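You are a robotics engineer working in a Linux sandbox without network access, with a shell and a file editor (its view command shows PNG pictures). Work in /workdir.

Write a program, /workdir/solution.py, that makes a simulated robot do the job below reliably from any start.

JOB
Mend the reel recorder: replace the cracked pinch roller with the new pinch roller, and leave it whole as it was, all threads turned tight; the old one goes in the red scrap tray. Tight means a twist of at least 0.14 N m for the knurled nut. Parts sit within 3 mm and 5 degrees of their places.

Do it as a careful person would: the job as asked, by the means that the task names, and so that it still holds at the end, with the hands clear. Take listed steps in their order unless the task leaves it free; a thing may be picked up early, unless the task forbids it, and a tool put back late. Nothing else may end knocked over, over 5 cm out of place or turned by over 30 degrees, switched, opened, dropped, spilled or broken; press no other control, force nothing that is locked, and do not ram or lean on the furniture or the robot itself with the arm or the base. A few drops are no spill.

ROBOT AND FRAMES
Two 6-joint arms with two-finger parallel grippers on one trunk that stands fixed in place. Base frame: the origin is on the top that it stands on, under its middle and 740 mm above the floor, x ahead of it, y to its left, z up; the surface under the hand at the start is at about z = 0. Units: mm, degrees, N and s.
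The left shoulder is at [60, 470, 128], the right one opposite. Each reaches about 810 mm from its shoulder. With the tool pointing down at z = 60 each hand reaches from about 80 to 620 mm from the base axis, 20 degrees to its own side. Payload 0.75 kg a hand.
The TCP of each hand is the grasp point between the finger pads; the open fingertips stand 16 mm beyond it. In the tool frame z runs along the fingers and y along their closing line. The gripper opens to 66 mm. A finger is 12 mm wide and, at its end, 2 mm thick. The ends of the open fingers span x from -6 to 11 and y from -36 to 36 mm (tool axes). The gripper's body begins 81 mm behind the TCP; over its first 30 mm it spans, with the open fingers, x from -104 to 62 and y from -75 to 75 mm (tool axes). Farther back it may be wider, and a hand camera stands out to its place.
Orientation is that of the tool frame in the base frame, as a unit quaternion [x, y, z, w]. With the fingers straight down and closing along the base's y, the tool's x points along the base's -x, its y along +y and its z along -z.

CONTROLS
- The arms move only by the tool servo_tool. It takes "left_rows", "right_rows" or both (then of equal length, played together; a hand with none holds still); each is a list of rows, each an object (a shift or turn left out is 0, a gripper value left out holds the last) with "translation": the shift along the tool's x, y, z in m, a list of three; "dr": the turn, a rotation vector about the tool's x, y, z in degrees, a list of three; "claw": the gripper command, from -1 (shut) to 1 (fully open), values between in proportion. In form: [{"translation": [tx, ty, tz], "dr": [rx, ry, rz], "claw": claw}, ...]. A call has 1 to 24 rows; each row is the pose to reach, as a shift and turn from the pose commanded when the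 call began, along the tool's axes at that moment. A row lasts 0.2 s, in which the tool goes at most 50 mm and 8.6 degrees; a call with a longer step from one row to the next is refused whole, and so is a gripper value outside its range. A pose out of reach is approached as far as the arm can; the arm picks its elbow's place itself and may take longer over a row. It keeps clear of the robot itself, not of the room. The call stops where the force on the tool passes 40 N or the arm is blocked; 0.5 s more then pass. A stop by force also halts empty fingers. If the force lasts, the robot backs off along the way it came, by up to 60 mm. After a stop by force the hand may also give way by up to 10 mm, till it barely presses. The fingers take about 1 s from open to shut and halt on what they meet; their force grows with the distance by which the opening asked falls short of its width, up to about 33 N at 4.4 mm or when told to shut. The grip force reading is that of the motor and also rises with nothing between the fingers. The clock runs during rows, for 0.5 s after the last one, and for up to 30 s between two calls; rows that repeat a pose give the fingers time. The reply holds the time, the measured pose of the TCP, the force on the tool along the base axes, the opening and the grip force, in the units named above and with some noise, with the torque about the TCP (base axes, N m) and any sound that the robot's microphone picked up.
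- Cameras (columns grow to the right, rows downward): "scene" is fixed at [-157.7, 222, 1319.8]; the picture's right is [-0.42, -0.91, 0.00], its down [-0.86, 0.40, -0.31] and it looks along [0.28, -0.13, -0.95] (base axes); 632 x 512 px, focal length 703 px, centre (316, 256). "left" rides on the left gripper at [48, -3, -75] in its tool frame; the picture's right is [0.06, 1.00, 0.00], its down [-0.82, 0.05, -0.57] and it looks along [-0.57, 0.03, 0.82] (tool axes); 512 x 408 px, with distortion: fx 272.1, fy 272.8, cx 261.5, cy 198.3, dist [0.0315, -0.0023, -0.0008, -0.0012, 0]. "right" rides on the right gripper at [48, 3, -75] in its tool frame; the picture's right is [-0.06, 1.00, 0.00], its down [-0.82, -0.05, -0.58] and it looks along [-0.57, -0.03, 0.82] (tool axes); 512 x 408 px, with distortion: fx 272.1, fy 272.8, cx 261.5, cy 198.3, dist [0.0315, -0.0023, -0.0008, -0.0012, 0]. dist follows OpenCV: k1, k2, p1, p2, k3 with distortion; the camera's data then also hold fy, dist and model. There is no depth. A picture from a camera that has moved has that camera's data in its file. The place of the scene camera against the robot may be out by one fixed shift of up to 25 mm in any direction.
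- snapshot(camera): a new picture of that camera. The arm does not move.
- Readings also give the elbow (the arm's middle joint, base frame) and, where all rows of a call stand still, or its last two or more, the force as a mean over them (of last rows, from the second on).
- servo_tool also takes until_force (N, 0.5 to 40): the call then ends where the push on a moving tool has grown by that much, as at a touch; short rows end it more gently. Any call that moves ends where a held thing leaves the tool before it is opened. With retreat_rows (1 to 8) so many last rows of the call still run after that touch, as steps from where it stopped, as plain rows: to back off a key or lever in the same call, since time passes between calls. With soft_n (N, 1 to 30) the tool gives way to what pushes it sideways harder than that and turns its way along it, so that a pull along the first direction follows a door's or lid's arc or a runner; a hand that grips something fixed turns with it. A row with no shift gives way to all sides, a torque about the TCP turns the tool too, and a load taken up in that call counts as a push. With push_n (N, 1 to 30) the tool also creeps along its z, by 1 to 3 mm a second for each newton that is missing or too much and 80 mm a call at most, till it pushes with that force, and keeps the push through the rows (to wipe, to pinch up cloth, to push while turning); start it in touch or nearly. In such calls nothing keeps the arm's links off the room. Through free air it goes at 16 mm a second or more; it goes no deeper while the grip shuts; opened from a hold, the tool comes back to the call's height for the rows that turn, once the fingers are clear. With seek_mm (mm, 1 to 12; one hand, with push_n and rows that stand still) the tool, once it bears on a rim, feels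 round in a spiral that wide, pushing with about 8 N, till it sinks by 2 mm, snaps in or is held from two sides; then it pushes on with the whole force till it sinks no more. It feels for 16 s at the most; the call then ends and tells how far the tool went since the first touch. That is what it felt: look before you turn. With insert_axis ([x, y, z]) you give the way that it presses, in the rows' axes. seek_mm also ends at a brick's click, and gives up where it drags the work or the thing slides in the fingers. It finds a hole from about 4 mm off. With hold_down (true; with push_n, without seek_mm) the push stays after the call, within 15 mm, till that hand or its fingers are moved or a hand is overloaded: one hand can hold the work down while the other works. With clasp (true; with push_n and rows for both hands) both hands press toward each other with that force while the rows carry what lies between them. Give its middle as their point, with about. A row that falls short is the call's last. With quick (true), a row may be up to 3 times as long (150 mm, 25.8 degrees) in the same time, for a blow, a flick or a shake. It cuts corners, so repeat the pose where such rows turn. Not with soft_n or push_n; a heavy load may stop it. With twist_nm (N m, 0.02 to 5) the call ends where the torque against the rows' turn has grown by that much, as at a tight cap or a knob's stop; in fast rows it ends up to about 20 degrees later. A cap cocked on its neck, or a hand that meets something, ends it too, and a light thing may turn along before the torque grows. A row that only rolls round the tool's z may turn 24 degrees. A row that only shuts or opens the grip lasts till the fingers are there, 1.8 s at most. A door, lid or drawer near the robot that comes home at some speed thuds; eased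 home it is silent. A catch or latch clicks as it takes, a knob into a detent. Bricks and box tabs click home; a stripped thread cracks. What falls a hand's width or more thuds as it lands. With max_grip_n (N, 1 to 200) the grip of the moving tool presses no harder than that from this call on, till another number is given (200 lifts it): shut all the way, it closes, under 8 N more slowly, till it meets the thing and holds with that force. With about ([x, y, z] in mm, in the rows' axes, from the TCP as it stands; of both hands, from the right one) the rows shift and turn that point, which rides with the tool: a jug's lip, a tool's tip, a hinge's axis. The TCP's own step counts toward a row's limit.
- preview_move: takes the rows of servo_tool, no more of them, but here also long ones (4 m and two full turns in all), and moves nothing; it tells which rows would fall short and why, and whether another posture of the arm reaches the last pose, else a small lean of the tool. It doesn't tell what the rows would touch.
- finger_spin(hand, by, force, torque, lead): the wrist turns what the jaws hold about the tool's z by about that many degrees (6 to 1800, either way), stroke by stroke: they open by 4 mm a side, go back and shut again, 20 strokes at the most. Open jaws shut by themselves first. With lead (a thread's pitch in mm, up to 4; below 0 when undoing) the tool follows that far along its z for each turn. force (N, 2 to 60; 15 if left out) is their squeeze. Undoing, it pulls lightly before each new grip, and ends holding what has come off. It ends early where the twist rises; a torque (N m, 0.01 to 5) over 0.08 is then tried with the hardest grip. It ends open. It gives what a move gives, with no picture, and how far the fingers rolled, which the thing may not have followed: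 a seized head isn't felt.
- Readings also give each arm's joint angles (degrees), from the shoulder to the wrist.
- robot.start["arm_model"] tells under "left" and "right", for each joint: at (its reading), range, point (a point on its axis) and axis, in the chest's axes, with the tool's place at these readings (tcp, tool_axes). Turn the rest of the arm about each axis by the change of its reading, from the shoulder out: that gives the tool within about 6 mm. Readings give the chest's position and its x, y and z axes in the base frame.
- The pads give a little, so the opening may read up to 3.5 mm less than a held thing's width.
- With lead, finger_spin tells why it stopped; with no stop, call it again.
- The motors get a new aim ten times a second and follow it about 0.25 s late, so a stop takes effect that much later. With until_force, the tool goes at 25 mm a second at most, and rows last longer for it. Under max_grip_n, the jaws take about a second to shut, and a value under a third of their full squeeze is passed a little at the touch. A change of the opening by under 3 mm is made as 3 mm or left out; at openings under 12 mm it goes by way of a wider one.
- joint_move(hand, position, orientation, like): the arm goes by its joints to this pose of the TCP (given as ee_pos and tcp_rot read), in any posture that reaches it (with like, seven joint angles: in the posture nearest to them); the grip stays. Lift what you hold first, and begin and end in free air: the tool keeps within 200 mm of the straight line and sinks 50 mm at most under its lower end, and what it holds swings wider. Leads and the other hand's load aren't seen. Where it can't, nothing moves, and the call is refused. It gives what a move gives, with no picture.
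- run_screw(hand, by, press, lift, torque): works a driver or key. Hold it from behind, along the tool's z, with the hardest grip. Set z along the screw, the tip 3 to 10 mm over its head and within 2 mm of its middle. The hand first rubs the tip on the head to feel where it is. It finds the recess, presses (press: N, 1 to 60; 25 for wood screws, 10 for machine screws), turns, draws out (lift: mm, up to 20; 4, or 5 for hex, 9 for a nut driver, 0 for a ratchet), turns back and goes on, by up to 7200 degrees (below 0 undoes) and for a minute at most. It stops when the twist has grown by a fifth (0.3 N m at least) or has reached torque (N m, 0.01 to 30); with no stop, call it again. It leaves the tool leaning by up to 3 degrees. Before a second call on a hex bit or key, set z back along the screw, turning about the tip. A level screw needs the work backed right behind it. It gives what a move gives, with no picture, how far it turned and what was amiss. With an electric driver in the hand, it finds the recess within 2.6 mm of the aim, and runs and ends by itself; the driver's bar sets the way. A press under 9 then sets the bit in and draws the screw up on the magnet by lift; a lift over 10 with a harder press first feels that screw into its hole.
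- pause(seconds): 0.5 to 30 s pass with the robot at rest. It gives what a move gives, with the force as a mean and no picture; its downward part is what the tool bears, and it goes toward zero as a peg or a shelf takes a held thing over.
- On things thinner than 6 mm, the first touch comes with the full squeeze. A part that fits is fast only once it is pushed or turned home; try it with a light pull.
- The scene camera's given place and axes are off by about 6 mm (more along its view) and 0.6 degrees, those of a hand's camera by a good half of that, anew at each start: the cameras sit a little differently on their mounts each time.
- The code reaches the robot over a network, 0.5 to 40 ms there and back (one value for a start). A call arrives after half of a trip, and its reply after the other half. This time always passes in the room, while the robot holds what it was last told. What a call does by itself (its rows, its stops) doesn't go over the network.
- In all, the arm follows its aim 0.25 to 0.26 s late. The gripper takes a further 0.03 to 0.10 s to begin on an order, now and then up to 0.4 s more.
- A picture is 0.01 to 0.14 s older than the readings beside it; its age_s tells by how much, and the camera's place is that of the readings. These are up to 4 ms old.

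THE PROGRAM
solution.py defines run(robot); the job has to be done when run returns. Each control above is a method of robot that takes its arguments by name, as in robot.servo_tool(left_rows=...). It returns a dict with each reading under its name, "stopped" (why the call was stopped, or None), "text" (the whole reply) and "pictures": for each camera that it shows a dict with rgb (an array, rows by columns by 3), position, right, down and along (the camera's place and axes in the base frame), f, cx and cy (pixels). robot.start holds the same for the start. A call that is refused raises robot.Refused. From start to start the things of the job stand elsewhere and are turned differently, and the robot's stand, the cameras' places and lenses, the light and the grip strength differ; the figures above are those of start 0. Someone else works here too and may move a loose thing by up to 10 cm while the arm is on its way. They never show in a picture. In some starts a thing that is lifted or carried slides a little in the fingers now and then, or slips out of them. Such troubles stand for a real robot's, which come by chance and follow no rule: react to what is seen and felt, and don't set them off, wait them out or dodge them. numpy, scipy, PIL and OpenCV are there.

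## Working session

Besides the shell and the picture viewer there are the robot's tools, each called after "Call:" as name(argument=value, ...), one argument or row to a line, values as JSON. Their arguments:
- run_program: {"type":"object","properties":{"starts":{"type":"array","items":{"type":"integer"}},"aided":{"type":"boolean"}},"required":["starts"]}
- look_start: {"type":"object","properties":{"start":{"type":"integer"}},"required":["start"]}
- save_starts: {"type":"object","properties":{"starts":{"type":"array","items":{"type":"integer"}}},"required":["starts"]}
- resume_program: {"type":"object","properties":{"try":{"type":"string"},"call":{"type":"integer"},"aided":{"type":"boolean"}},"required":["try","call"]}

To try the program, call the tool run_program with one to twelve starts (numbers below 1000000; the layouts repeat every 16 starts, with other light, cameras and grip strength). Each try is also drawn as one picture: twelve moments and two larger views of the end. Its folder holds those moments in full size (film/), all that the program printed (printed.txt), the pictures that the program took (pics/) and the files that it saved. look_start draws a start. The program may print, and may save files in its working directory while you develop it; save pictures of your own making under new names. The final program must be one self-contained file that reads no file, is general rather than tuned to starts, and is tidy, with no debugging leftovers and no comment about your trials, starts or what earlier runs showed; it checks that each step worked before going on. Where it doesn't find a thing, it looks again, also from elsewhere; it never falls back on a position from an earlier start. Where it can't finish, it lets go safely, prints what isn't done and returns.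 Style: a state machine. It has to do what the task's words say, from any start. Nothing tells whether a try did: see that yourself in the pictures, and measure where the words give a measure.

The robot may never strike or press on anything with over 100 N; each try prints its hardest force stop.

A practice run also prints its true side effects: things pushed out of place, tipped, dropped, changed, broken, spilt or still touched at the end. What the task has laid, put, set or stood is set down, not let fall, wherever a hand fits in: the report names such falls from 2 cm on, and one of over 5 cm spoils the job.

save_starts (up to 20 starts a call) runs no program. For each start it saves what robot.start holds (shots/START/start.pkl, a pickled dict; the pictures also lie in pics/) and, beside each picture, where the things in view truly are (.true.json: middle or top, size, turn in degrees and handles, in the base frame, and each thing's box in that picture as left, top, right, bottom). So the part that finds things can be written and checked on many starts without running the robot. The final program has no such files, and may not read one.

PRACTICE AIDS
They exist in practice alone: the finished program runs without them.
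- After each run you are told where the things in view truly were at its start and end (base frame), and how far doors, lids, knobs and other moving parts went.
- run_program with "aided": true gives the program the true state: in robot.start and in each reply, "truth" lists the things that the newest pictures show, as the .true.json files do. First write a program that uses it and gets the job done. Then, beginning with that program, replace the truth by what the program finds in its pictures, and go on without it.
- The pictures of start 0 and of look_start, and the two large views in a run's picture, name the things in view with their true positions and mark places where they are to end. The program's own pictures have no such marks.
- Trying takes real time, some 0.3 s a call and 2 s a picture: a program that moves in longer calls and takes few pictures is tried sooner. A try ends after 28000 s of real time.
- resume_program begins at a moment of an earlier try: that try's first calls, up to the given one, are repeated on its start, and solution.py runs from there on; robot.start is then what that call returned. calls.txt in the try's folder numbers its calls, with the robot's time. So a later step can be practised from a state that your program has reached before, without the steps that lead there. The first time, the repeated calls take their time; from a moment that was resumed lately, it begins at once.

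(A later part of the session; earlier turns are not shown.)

```bash
cd /workdir; ls; ls dev dev/src; wc -l dev/src/*
```

```text
dev
pics
runs
shots
solution.py
start0
v
dev:
A.pkl
A2.pkl
A3.pkl
ba.py
ba.txt
ba2.py
ba3.py
build.sh
common.py
crop.py
e1.py
e10.py
e11.py
e12.py
e13.py
e14.py
e15.py
e16.py
e2.py
e3.py
e4.py
e5.py
e6.py
e7.py
e8.py
e9.py
fing.py
geo.py
hooks.py
kin.py
kinlib.py
lib0.py
lk.py
m1.py
mont.py
src
src_old
t_lag.py
t_reach.py
t_scene.py

dev/src:
10_geometry.py
20_shapes.py
30_vision.py
35_parts.py
40_arm.py
50_bench.py
  126 dev/src/10_geometry.py
   75 dev/src/20_shapes.py
  188 dev/src/30_vision.py
  210 dev/src/35_parts.py
  328 dev/src/40_arm.py
   93 dev/src/50_bench.py
 1020 total
```

```bash
cd /workdir/dev; cat src/10_geometry.py src/20_shapes.py
```

```text
import cv2
import numpy as np
from scipy.ndimage import map_coordinates
from scipy.spatial.transform import Rotation


class Trouble(Exception):
    """A step cannot be completed."""


# ---------------------------------------------------------------- geometry

def turn(vector):
    """Rotation matrix of a rotation vector given in degrees."""
    return cv2.Rodrigues(np.radians(np.asarray(vector, float)))[0]


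def turn_of(matrix):
    """Rotation vector, in degrees, of a rotation matrix."""
    return Rotation.from_matrix(matrix).as_rotvec(degrees=True)


def frame(place=(0, 0, 0), axes=np.eye(3)):
    pose = np.eye(4)
    pose[:3, :3], pose[:3, 3] = axes, place
    return pose


def carry(pose, points):
    """Points of the frame `pose`, expressed in its parent frame."""
    return np.asarray(points, float) @ pose[:3, :3].T + pose[:3, 3]


def inverse(pose):
    return frame(-pose[:3, :3].T @ pose[:3, 3], pose[:3, :3].T)


def nudged(pose, step):
    """The pose shifted by step[:3] and turned about its own origin by step[3:], in the parent's axes."""
    return frame(pose[:3, 3] + step[:3], turn(step[3:]) @ pose[:3, :3])


def step_between(start, end):
    return np.r_[end[:3, 3] - start[:3, 3], turn_of(end[:3, :3] @ start[:3, :3].T)]


def hand_down(place, heading):
    """Tool pose with the fingers straight down and the hand camera facing `heading`."""
    return frame(place, turn([0, 0, heading]) @ np.diag([-1.0, 1.0, -1.0]))


def tips_at(place, heading):
    return hand_down(np.add(place, (0, 0, FINGERTIP)), heading)


def raised(pose, rise):
    return nudged(pose, np.array([0, 0, rise, 0, 0, 0]))


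def upright(place, yaw=0.0):
    return frame(place, turn([0, 0, yaw]))


def yaw_of(pose):
    return np.degrees(np.arctan2(pose[1, 0], pose[0, 0]))


def lean_of(pose):
    return np.degrees(np.arccos(min(abs(pose[2, 2]), 1.0)))


def wrapped(angle, period=360):
    return (angle + period / 2) % period - period / 2


def apart(a, b):
    """Distance between two places, seen from above."""
    return np.hypot(a[0] - b[0], a[1] - b[1])


def jacobian(function, x, step=1e-3):
    here = function(x)
    return np.stack([(function(x + step * unit) - here) / step for unit in np.eye(len(x))], -1)


def unit(vectors):
    return vectors / np.maximum(np.linalg.norm(vectors, axis=-1, keepdims=True), 1e-9)


# An outline is an array (n, 3, 3): for each sample its point, the edge's direction there,
# and a direction that leads to the edge's brighter side.

def segment(start, end, brighter, count):
    start, end = np.asarray(start, float), np.asarray(end, float)
    points = start + np.linspace(0.05, 0.95, count)[:, None] * (end - start)
    return np.stack(np.broadcast_arrays(points, unit(end - start), np.asarray(brighter, float)), 1)


def rectangle(x0, x1, y0, y1, z, outward, spacing):
    nx, ny = max(3, int((x1 - x0) / spacing)), max(3, int((y1 - y0) / spacing))
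    return np.concatenate([segment((x0, y0, z), (x1, y0, z), (0, -outward, 0), nx),
                           segment((x0, y1, z), (x1, y1, z), (0, outward, 0), nx),
                           segment((x0, y0, z), (x0, y1, z), (-outward, 0, 0), ny),
                           segment((x1, y0, z), (x1, y1, z), (outward, 0, 0), ny)])


def circle(centre, radius, outward, count):
    angle = np.arange(count) * 2 * np.pi / count
    radial = np.stack([np.cos(angle), np.sin(angle), 0 * angle], 1)
    return np.stack([np.asarray(centre) + radius * radial, np.cross([0, 0, 1], radial), outward * radial], 1)


def carry_outline(pose, outline):
    moved = outline @ pose[:3, :3].T
    moved[:, 0] += pose[:3, 3]
    return moved


def cylinder(x, y, radius, foot, top):
    """Points whose hull is an upright cylinder."""
    return np.concatenate([circle((x, y, z), radius, 1, 20)[:, 0] for z in (foot, top)])


def box(x0, x1, y0, y1, z0, z1):
    return np.array([(x, y, z) for x in (x0, x1) for y in (y0, y1) for z in (z0, z1)], float)


# ---------------------------------------------------------------- shapes of the things
# All work is planned in the recorder's frame: origin on the table under its middle,
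# x along its front edge to the right, y from its front edge to its back, z up.

BOARD_TOP = 12.0
DECK_TOP = 66.0
POST = np.array([23.95, -45.9])
POST_TOP = 104.0
ROLLER_SEAT, WASHER_SEAT, NUT_SEAT = 74.0, 87.0, 95.6
THREAD_START = 101.7
PITCH = 1.0
COVER_SEAT = np.array([0.0, -42.95, DECK_TOP])
TRAY_FLOOR, TRAY_RIM = 16.0, 32.0
PLATE_TOP = 70.3
FINGERTIP = 16.0
FULL_OPENING = 66.0

REELS = ((-63.9, 36.95, 100.0), (63.9, 36.95, 20.0))
REEL_TOP = 78.4
DECK_EDGES = np.concatenate([rectangle(-122, 122, -92.05, 92.05, DECK_TOP, -1, 4),
                             rectangle(-112.3, -70.5, -76.4, -43.1, DECK_TOP, -1, 3.5)])
PLATE_EDGES = rectangle(-55.2, 55.2, -62.05, -23.85, PLATE_TOP, 1, 2.5)
REEL_EDGES = np.concatenate(
    [circle((x, y, REEL_TOP), 52.0, -1, 60) for x, y, _ in REELS]
    + [circle((x + 30.95 * np.cos(angle), y + 30.95 * np.sin(angle), REEL_TOP), 14.75, 1, 24)
       for x, y, first in REELS for angle in np.radians(first + np.array([0, 120, 240]))])
REEL_BODIES = [cylinder(x, y, 54, DECK_TOP, REEL_TOP) for x, y, _ in REELS]
PLATE_BODIES = [box(-49, -14, -44, -28, 70, 83), cylinder(24, -30, 3.5, 70, 90)]
COVER_STRIPE = rectangle(-50.05, 50.05, -4.1, 4.1, 47.5, -1, 3)
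COVER_BODY = box(-59.5, 59.5, -23.5, 23.5, 0, 48)

# Blocks are rounded rectangles seen from above: (x, y, half length, half width, rounding, top).
BOARD_BLOCK = (0, 18, 300, 125, 0, BOARD_TOP)
RECORDER_BLOCKS = ([(0, 0, 128, 98, 0, DECK_TOP), (0, -43, 55.2, 19.1, 0, PLATE_TOP), (-31.5, -36, 17.5, 8, 0, 83),
                    (24, -30, 0, 0, 3, 90), (*POST, 0, 0, 3, POST_TOP)]
                   + [(x, y, 0, 0, radius, top) for x, y, _ in REELS for radius, top in ((52, REEL_TOP), (9, 87))])
TRAY_BLOCKS = [(0, 0, 50, 40, 0, TRAY_FLOOR), (48, 0, 2, 40, 0, TRAY_RIM), (-48, 0, 2, 40, 0, TRAY_RIM),
               (0, 38, 50, 2, 0, TRAY_RIM), (0, -38, 50, 2, 0, TRAY_RIM)]

# Silhouette lines of a finger in tool axes, with y counted outward from its pad.
FINGER_BACK = np.array([(8.08, 2.13, 16.0), (14.07, 15.19, -14.0)])
FINGER_END = np.array([(5.5, 0.03, 17.6), (-1.0, 0.03, 15.9)])
FINGER_FRONT = np.array([(-2.8, 0.23, 14.0), (-12.95, 3.06, -14.0)])


def finger_edges(opening):
    edges = []
    for side in (-1, 1):
        for line, brighter, count in ((FINGER_BACK, (0, 0, 1), 18), (FINGER_END, (0, -side, 0), 6),
                                      (FINGER_FRONT, (0, -side, 0), 18)):
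            start, end = (line + [0, opening / 2, 0]) * [1, side, 1]
            edges.append(segment(start, end, brighter, count))
    return np.concatenate(edges)


def finger_bodies(opening):
    """Convex pieces, in tool axes, that hide what lies behind the fingers."""
    blade = np.array([(8.1, 0, 16.3), (8.1, 2.1, 16.3), (-2.1, 0, 16.3), (19, 26, -39), (19, 5, -39),
                      (-27, 7, -53), (-27, 50, -53)])
    carriage = box(-27, 24, 14, 90, -60, -38.5)
    return [(piece + [0, opening / 2, 0]) * [1, side, 1] for side in (-1, 1) for piece in (blade, carriage)]


def hand_points(opening):
    """Points, in tool axes, that cover the underside of the hand."""
    finger = [(x, opening / 2 + y, FINGERTIP - rise) for rise in range(0, 55, 6)
              for x in np.linspace(-2 - 0.36 * rise, 8 + 0.22 * rise, 3) for y in (0, 2 + 0.44 * rise)]
    finger += [(x, opening / 2 + y, -39) for x in (-27, -10, 7, 24) for y in (14, 28, 42)]
    body = [(x, y, -81) for x in np.linspace(-104, 62, 12) for y in np.linspace(0, 75, 6)]
    camera = [(x, y, -60) for x in (40, 58, 76) for y in (0, 12, 24)]
    half = np.array(finger + body + camera)
    return np.concatenate([half, half * [1, -1, 1]])
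```

```bash
cd /workdir/dev; cat src/30_vision.py
```

```text
# ---------------------------------------------------------------- pictures

class View:
    """One picture, its lens, and the pose of its camera."""

    def __init__(self, picture):
        self.rgb = cv2.GaussianBlur(np.asarray(picture["rgb"], np.float32), (0, 0), 0.7)
        self.grey = self.rgb.mean(2)
        self.focal = np.array([picture["f"], picture.get("fy", picture["f"])])
        self.centre = np.array([picture["cx"], picture["cy"]])
        self.lens = np.asarray(picture.get("dist", np.zeros(5)), float)
        axes = np.array([picture["right"], picture["down"], picture["along"]]).T
        self.reported = frame(picture["position"], Rotation.from_matrix(axes).as_matrix())
        self.pose = self.reported
        self.fingers = self.blind = np.zeros(self.grey.shape, bool)

    def pixels(self, points, pose=None):
        """Where points fall in the picture; those behind the camera fall far outside it."""
        local = carry(inverse(self.pose if pose is None else pose), points)
        depth = np.maximum(local[..., 2], 1.0)
        x, y = local[..., 0] / depth, local[..., 1] / depth
        r2 = np.minimum(x * x + y * y, 3.0)
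        k1, k2, p1, p2, k3 = self.lens
        radial = 1 + r2 * (k1 + r2 * (k2 + r2 * k3))
        bent = np.stack([x * radial + 2 * p1 * x * y + p2 * (r2 + 2 * x * x),
                         y * radial + 2 * p2 * x * y + p1 * (r2 + 2 * y * y)], -1)
        return bent * self.focal + self.centre

    def shadow(self, bodies, margin=3, pose=None):
        """Mask of the pixels that convex bodies cover."""
        mask = np.zeros(self.grey.shape, np.uint8)
        for body in bodies:
            corners = np.clip(self.pixels(body, pose), -5000, 5000).astype(np.int32)
            cv2.fillConvexPoly(mask, cv2.convexHull(corners), 1)
        return cv2.dilate(mask, np.ones((2 * margin + 1,) * 2, np.uint8)) > 0

    def shows(self, pixels, mask=None):
        height, width = self.grey.shape
        inside = np.all((pixels > 3) & (pixels < [width - 4, height - 4]), -1)
        spots = np.where(inside[..., None], pixels, 0).astype(int)
        return inside & ~(self.blind if mask is None else mask)[spots[..., 1], spots[..., 0]]

    def trace(self, outline, pose=None):
        """Pixels of an outline's samples, and unit normals there toward the brighter side."""
        points, along, brighter = outline[:, 0], outline[:, 1], outline[:, 2]
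        pixels = self.pixels(points, pose)
        normals = unit(self.pixels(points + 0.1 * along, pose) - pixels) @ [[0, 1], [-1, 0]]
        side = np.sign(np.sum(normals * (self.pixels(points + 0.1 * brighter, pose) - pixels), 1))
        return pixels, normals * side[:, None]

    def colours(self, pixels):
        where = [pixels[..., 1], pixels[..., 0]]
        return np.stack([map_coordinates(self.rgb[..., k], where, order=1, mode="nearest") for k in range(3)], -1)

    def nearest_edges(self, pixels, normals, reach, signed):
        """Offsets along the normals to the clearest edges within reach, and which of them are real."""
        offsets = np.arange(-reach - 1, reach + 1.01, 0.5)
        line = pixels[:, None] + offsets[:, None] * normals[:, None]
        sideways = (normals @ [[0, 1], [-1, 0]])[:, None]
        profile = sum(self.colours(line + k * sideways) for k in (-1.2, 0, 1.2)) / 3
        slope = profile[:, 2:] - profile[:, :-2]
        slope = slope.mean(-1) if signed else np.sqrt(np.mean(slope ** 2, -1))
        offsets, level = offsets[1:-1], profile[:, 1:-1].mean(-1) + 15
        before, here, after = slope[:, :-2], slope[:, 1:-1], slope[:, 2:]
        peaks = (here >= before) & (here > after) & (here > 0.035 * level[:, 1:-1])
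        merit = peaks * np.sqrt(np.abs(here)) * np.exp(-0.5 * (offsets[1:-1] / reach) ** 2)
        rows, best = np.arange(len(pixels)), merit.argmax(1)
        a, b, c = before[rows, best], here[rows, best], after[rows, best]
        return offsets[best + 1] + 0.25 * (a - c) / np.minimum(a - 2 * b + c, -1e-6), peaks[rows, best]

    def from_above(self, centre, half, z, scale):
        """The plane at height z redrawn as a map, rows along y, with a mask of what the picture shows of it."""
        xs = centre[0] + np.arange(-half[0], half[0], 1 / scale)
        ys = centre[1] + np.arange(-half[1], half[1], 1 / scale)
        grid = np.stack(np.broadcast_arrays(xs[None], ys[:, None], z), -1)
        pixels = self.pixels(grid).astype(np.float32)
        return cv2.remap(self.rgb, pixels[..., 0], pixels[..., 1], cv2.INTER_LINEAR), self.shows(pixels), grid


class Fit:
    """Parameters adjusted, against a Gaussian prior, until a traced outline lies on the picture's edges."""

    def __init__(self, view, trace, visible, prior, spread, reaches, signed=True, start=None):
        weight = np.linalg.inv(spread if np.ndim(spread) == 2 else np.diag(np.square(spread)))
        self.x = np.array(prior if start is None else start, float)
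        for reach in reaches:
            pixels, normals = trace(self.x)
            seen = visible(self.x, pixels)
            offsets, real = view.nearest_edges(pixels, normals, reach, signed)
            real &= seen
            slopes = np.einsum("nk,nkp->np", normals, jacobian(lambda x: trace(x)[0], self.x))
            step = np.zeros(len(self.x))
            for scale in np.geomspace(max(reach / 2, 0.6), max(reach / 6, 0.35), 6):
                trust = real / (1 + ((offsets - slopes @ step) / scale) ** 2) ** 1.5 / max(0.6, scale) ** 2
                information = weight + slopes.T @ (slopes * trust[:, None])
                step = np.linalg.solve(information, slopes.T @ (trust * offsets) + weight @ (prior - self.x))
            self.x = self.x + step
        self.covariance = np.linalg.inv(information)
        self.seen, self.pixels = seen, trace(self.x)[0]
        self.matched = real & (np.abs(offsets - slopes @ step) < 0.7)
        self.count = int(self.matched.sum())
        self.share = self.count / max(seen.sum(), 1)


def search_outline(view, outline, centre, half, z, yaws, scale=0.5):
    """Best places (score, x, y, yaw) of a roughly flat outline near the plane at height z."""
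    extent = np.abs(outline[:, 0, :2]).max() * 1.3
    colours, shown, grid = view.from_above(centre, np.add(half, extent), z, scale)
    level = np.log(cv2.GaussianBlur(colours.mean(2), (0, 0), 0.7) + 15)
    slope = np.stack(np.gradient(level)[::-1], -1)
    shown = cv2.erode(shown.astype(np.uint8), np.ones((3, 3), np.uint8))
    slope *= (shown / (np.linalg.norm(slope, axis=-1) + 0.04))[..., None]
    slope = cv2.GaussianBlur(slope.astype(np.float32), (0, 0), 1.2)
    eye, middle = view.pose[:3, 3], int(extent * scale)
    found = []
    for yaw in yaws:
        turned = carry_outline(upright((*centre, 0), yaw), outline)
        flat = eye + (turned[:, 0] - eye) * (z - eye[2]) / (turned[:, 0, 2:] - eye[2])
        spots = np.clip(np.rint((flat[:, :2] - centre) * scale).astype(int) + middle, 0, 2 * middle)
        stencil = np.zeros((2 * middle + 1, 2 * middle + 1, 2), np.float32)
        np.add.at(stencil, (spots[:, 1], spots[:, 0]), turned[:, 2, :2])
        score = cv2.matchTemplate(slope, stencil, cv2.TM_CCORR)
        row, column = np.unravel_index(score.argmax(), score.shape)
        found.append((score.max() / len(outline), *grid[row + middle, column + middle, :2], yaw))
    return sorted(found, reverse=True)


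def search_rings(view, radii, centre, half, z, count, scale=1.5):
    """Best middles (x, y) of concentric circular edges, of any contrast, in the plane at height z."""
    colours, shown, grid = view.from_above(centre, (half, half), z, scale)
    down, right = np.gradient(cv2.GaussianBlur(np.log(colours + 25), (0, 0), 0.8), axis=(0, 1))
    doubled = np.mean((right + 1j * down) ** 2, -1)
    doubled *= shown / (np.abs(doubled) + 0.012 ** 2)
    span = np.arange(-int(max(radii) * scale) - 3, int(max(radii) * scale) + 4)
    offsets = span[None] + 1j * span[:, None]
    rings = [np.exp(-0.5 * ((np.abs(offsets) - radius * scale) / 0.7) ** 2) for radius in radii]
    stencil = sum(ring / ring.sum() for ring in rings) * np.exp(2j * np.angle(offsets)) / len(rings)
    score = cv2.filter2D(doubled.real, -1, stencil.real) + cv2.filter2D(doubled.imag, -1, stencil.imag)
    peaks = (score == cv2.dilate(score, np.ones((9, 9)))) & (score > 0.25)
    return grid[peaks][np.argsort(-score[peaks])[:count], :2]


class Recorder:
    """What the recorder looks like in its present state."""

    def __init__(self):
        self.covered = True
        self.stack_top = 107.0

    def outline(self):
        """Its edges, and which of them lie lower than the reels."""
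        own = carry_outline(frame(COVER_SEAT), COVER_STRIPE) if self.covered else PLATE_EDGES
        edges = np.concatenate([own, DECK_EDGES, REEL_EDGES])
        return edges, edges[:, 0, 2]

    def unhidden(self, view, pose, pixels):
        heights = self.outline()[1]
        if self.covered:
            tall = [COVER_BODY + COVER_SEAT]
        else:
            tall = PLATE_BODIES + [cylinder(*POST, 13, 72, self.stack_top), cylinder(*POST, 4, 70, POST_TOP)]
        return (view.shows(pixels)
                & (view.shows(pixels, view.shadow(tall, 2, pose)) | (heights > POST_TOP))
                & (view.shows(pixels, view.shadow(REEL_BODIES, 1, pose)) | (heights >= REEL_TOP)))

    def fit_camera(self, view, spread, reaches, start=None):
        """Fits the step from view.pose to the camera's true pose."""
        edges = self.outline()[0]
        return Fit(view, lambda x: view.trace(edges, nudged(view.pose, x)),
                   lambda x, pixels: self.unhidden(view, nudged(view.pose, x), pixels),
                   np.zeros(6), spread, reaches, start=start)

    def search(self, view, centre, half, yaws, tries=3):
        """Poses, in the frame of view.pose, where the recorder may stand; the likeliest first."""
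        found = search_outline(view, self.outline()[0], np.asarray(centre, float), half, DECK_TOP, yaws)
        return [upright((x, y, 0), yaw) for _, x, y, yaw in found[:tries]]

    def find_from_afar(self, view, lean=0.5):
        """The recorder's rough pose in the base frame, or None; the camera's axes are good to `lean` degrees."""
        best = None
        for place in self.search(view, (330, 0), (280, 380), range(0, 360, 3)):
            view.pose = inverse(place) @ view.reported
            fit = self.fit_camera(view, [20, 20, 20, lean, lean, 2], (10, 7, 5, 4, 3, 2) if lean > 1 else (5, 4, 3, 2))
            if fit.share > 0.35 and (best is None or fit.count > best[0]):
                best = fit.count, view.reported @ inverse(nudged(view.pose, fit.x))
        return None if best is None else upright((*best[1][:2, 3], 0), yaw_of(best[1]))
```

```bash
cd /workdir/dev; cat src/35_parts.py
```

```text
# ---------------------------------------------------------------- the loose things

LYING = [3, 3, 0.4, 0.3, 0.3, 4]
TILTED = [3, 3, 3, 6, 6, 4]
ON_POST = [0.3, 0.3, 2.5, 0.3, 0.3, 1]


class Part:
    """A piece of the recorder. Its pose has the origin in the middle of its foot."""

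    def __init__(self, name, width, height, grip_level, squeeze, seat):
        self.name, self.width, self.height = name, width, height
        self.grip_level, self.squeeze, self.seat = grip_level, squeeze, np.array(seat)
        self.pose = frame(seat)
        self.mounted, self.known = True, True
        self.holder, self.held = None, None

    @property
    def place(self):
        return (self.holder.tool() @ self.held if self.holder else self.pose)[:3, 3]

    def grasp(self, heading, rise=0.0):
        return tips_at(self.pose[:3, 3] + [0, 0, self.grip_level + rise], heading)

    def hand_for(self, place, heading):
        """The tool pose that holds the part upright with its foot at a place."""
        hand = inverse(self.held)
        return upright(place, heading + 180 - yaw_of(hand)) @ hand

    def fills(self, opening):
        return self.width - 6 < opening < self.width + 1.5

    def fit(self, view, pose, spread, reaches, hidden=()):
        """Fits the part's edges near a pose; the result has .pose and tells by .good whether the part is there."""
        mask = view.fingers | view.shadow(hidden, 2)
        at_foot = self.edges[:, 0, 2] < self.height / 2

        def trace(x):
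            return view.trace(carry_outline(nudged(pose, x), self.edges))

        def visible(x, pixels):
            edges = carry_outline(nudged(pose, x), self.edges)
            facing = np.sum(edges[:, 2] * unit(view.pose[:3, 3] - edges[:, 0]), 1) > 0.05
            return view.shows(pixels, mask) & (facing | ~at_foot)

        fit = Fit(view, trace, visible, np.zeros(6), spread, reaches, signed=False)
        fit.pose = nudged(pose, fit.x)
        fit.good = fit.count >= 35 and fit.share >= 0.5 and self.has_its_colours(view, fit.pose, mask)
        return fit

    def colour_at(self, view, pose, points, mask):
        """The median colour of the part at some of its points, or None where they are hidden."""
        pixels = view.pixels(carry(pose, points))
        shown = view.shows(pixels, mask)
        return np.median(view.colours(pixels[shown]), 0) + 4 if shown.sum() >= 4 else None

    def fit_in_hand(self, view):
        """Fits the held part, which the pads keep centred and square along their closing line."""
        axes = np.kron(np.eye(2), view.tool[:3, :3])
        spread = axes @ np.diag(np.square([1.5, 0.3, 2.5, 0.3, 3.0, 0.3])) @ axes.T
        pose = view.tool @ self.held
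        fit = self.fit(view, pose, spread, (3, 2, 2), self.hidden_at(pose))
        if not fit.good or fit.share < 0.65:
            others = [self.fit(view, raised(pose, -drop), spread, (7, 5, 3, 2, 2), self.hidden_at(pose))
                      for drop in (-3, 0, 3, 6, 9)]
            fit = max([fit] + others, key=lambda other: (other.good, other.count - 8 * (other is not fit)))
        return fit

    def hidden_at(self, pose):
        return []

    def find(self, view, bench, reach):
        """Looks for the part where it should be, then within `reach` mm of there; keeps what it finds."""
        fits = self.fits_at_home(view)
        if not self.mounted and not any(fit.good and fit.share > 0.7 for fit in fits):
            fits.append(self.fit(view, self.pose, LYING, (5, 3, 2)))
            if not (fits[-1].good and fits[-1].share > 0.7):
                for level in bench.levels(self):
                    fits += [self.fit(view, pose, LYING, (4, 3, 2)) for pose in self.candidates(view, reach, level)
                             if abs(bench.surface(pose[:2, 3], self) - level) < 3]
        fits = [fit for fit in fits if fit.good and not bench.taken(fit.pose[:3, 3], self)]
        if fits:
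            self.settle_at(max(fits, key=lambda fit: fit.share * min(fit.count, 80)).pose)
        self.known = bool(fits)
        return self.known


class Disc(Part):
    """A round part with a bore, which sits on the post."""

    def __init__(self, name, radius, inner, height, grip_level, squeeze, seat):
        super().__init__(name, 2 * radius, height, grip_level, squeeze, (*POST, seat))
        self.radii = (radius, inner)
        self.edges = np.concatenate([circle((0, 0, height), radius, 1, 48), circle((0, 0, height), inner, 1, 32),
                                     circle((0, 0, 0), radius, 1, 48)])
        self.body = cylinder(0, 0, radius + 0.5, 0, height)
        self.foot = np.vstack([circle((0, 0, 0), radius, 1, 8)[:, 0], np.zeros(3)])
        self.block = (0, 0, 0, 0, radius, height)

    def hidden_at(self, pose):
        top = pose[2, 3] + self.height
        return [cylinder(*POST, 3.2, top, POST_TOP)] if apart(pose[:3, 3], POST) < 3 and top < POST_TOP else []

    def fits_at_home(self, view):
        if apart(self.pose[:3, 3], POST) > 25:
            return []
        levels = [self.pose[2, 3]] if self.mounted and self.known else np.arange(self.seat[2], POST_TOP + 1, 3.5)
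        poses = [frame((*POST, level)) for level in levels]
        return [self.fit(view, pose, ON_POST, (4, 3, 2), self.hidden_at(pose)) for pose in poses]

    def candidates(self, view, reach, level):
        middles = search_rings(view, self.radii, self.pose[:2, 3], reach, level + self.height, 6)
        return [frame((x, y, level)) for x, y in middles]

    def settle_at(self, pose):
        self.mounted = apart(pose[:3, 3], POST) < 2 and self.seat[2] - 3 < pose[2, 3] < POST_TOP + 1
        self.pose = frame((*POST, pose[2, 3])) if self.mounted else frame(pose[:3, 3])

    def has_its_colours(self, view, pose, mask):
        hub, rim = (self.colour_at(view, pose, circle((0, 0, self.height), radius, 1, 24)[:, 0], mask)
                    for radius in (4.8, 8.3))
        return hub is not None and rim is not None and self.looks_like(hub, rim)

    def looks_like(self, hub, rim):
        """Nut and washer are of one pale colour all over."""
        return warmth(rim) < 0.25 and abs(warmth(hub) - warmth(rim)) < 0.12


def warmth(colour):
    return (colour[0] - colour[2]) / (colour[0] + colour[2])


class NewRoller(Disc):
    def looks_like(self, hub, rim):
        """Black rubber round a brass hub."""
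        return warmth(hub) > 0.3 and warmth(rim) < warmth(hub) - 0.2 and rim[0] < 0.65 * hub[0]


class CrackedRoller(Disc):
    def looks_like(self, hub, rim):
        """Brown rubber round a brass hub."""
        return warmth(hub) > 0.3 and warmth(rim) > 0.2 and rim[0] > 0.5 * hub[0]


class Cover(Part):
    """The black head cover, with a light stripe along its top."""

    def __init__(self):
        super().__init__("head cover", 45.0, 47.0, 27.0, 200, COVER_SEAT)
        self.edges = np.concatenate([rectangle(-50.05, 50.05, -4.1, 4.1, 47.5, 1, 2.5),
                                     rectangle(-58.5, 58.5, -22.5, 22.5, 47, 1, 3)])
        self.body = COVER_BODY
        self.foot = np.array([(x, y, 0) for x in np.linspace(-58.5, 58.5, 9) for y in np.linspace(-22.5, 22.5, 4)])
        self.block = (0, 0, 58.5, 22.5, 0, 47)

    def fits_at_home(self, view):
        if apart(self.pose[:3, 3], self.seat) > 30:
            return []
        rises = (0,) if self.mounted and self.known else (0, 6)
        return [self.fit(view, frame(self.seat + [0, 0, rise]), [1.5, 1.5, 2, 1, 1, 1], (7, 5, 3, 2)) for rise in rises]

    def candidates(self, view, reach, level):
        stripe = carry_outline(frame((0, 0, level)), COVER_STRIPE)
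        yaws = yaw_of(self.pose) + np.arange(-88, 90, 4)
        found = search_outline(view, stripe, self.pose[:2, 3], (reach, reach), level + self.height, yaws, 0.7)
        return [upright((x, y, level), yaw) for _, x, y, yaw in found[:3]]

    def settle_at(self, pose):
        self.mounted = apart(pose[:3, 3], self.seat) < 5 and pose[2, 3] < self.seat[2] + 10
        self.pose = upright(pose[:3, 3], yaw_of(pose))

    def has_its_colours(self, view, pose, mask):
        along = np.linspace(-45, 45, 16)
        stripe, top = (self.colour_at(view, pose, [(x, y, self.height) for x in along for y in across], mask)
                       for across in ((0,), (-8, 8)))
        return stripe is not None and top is not None and stripe.mean() > 1.15 * top.mean()


class Tray:
    """The red scrap tray."""

    name = "red scrap tray"

    def __init__(self, hint):
        self.pose, self.known = frame(hint), False

    def find(self, view, bench, reach):
        """Lays its rectangle over as much red, and as little else, as the picture allows."""
        scale, size = 0.5, 67
        colours, shown, grid = view.from_above(self.pose[:2, 3], (reach + size,) * 2, TRAY_RIM - 2, scale)
        red, green, blue = np.moveaxis(colours, -1, 0)
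        is_red = (red - green > 0.25 * red + 8) & (green - blue < 0.22 * (red - green))
        shown &= np.any(np.abs(grid[..., :2]) > (128, 98), -1)
        evidence = (np.where(is_red, 1.0, -0.7) * shown).astype(np.float32)
        reluctance = 0.02 * np.linalg.norm(grid[..., :2] - self.pose[:2, 3], axis=-1)
        span = np.arange(-size, size + 1, 1 / scale)
        offsets = np.stack(np.broadcast_arrays(span[None], span[:, None], 0.0), -1)
        found = []
        for change in range(-90, 90, 5):
            yaw = yaw_of(self.pose) + change
            stencil = np.all(np.abs(offsets @ turn([0, 0, yaw]))[..., :2] < (50.5, 40.5), -1).astype(np.float32)
            score = cv2.filter2D(evidence, -1, stencil, borderType=cv2.BORDER_CONSTANT) - reluctance
            found.append(((score.max() - 0.2 * abs(change)) / stencil.sum(), *grid.reshape(-1, 3)[score.argmax(), :2], yaw))
        self.score, x, y, yaw = max(found)
        self.known = self.score > 0.35
        if self.known:
            self.pose = upright((x, y, 0), yaw)
        return self.known
```

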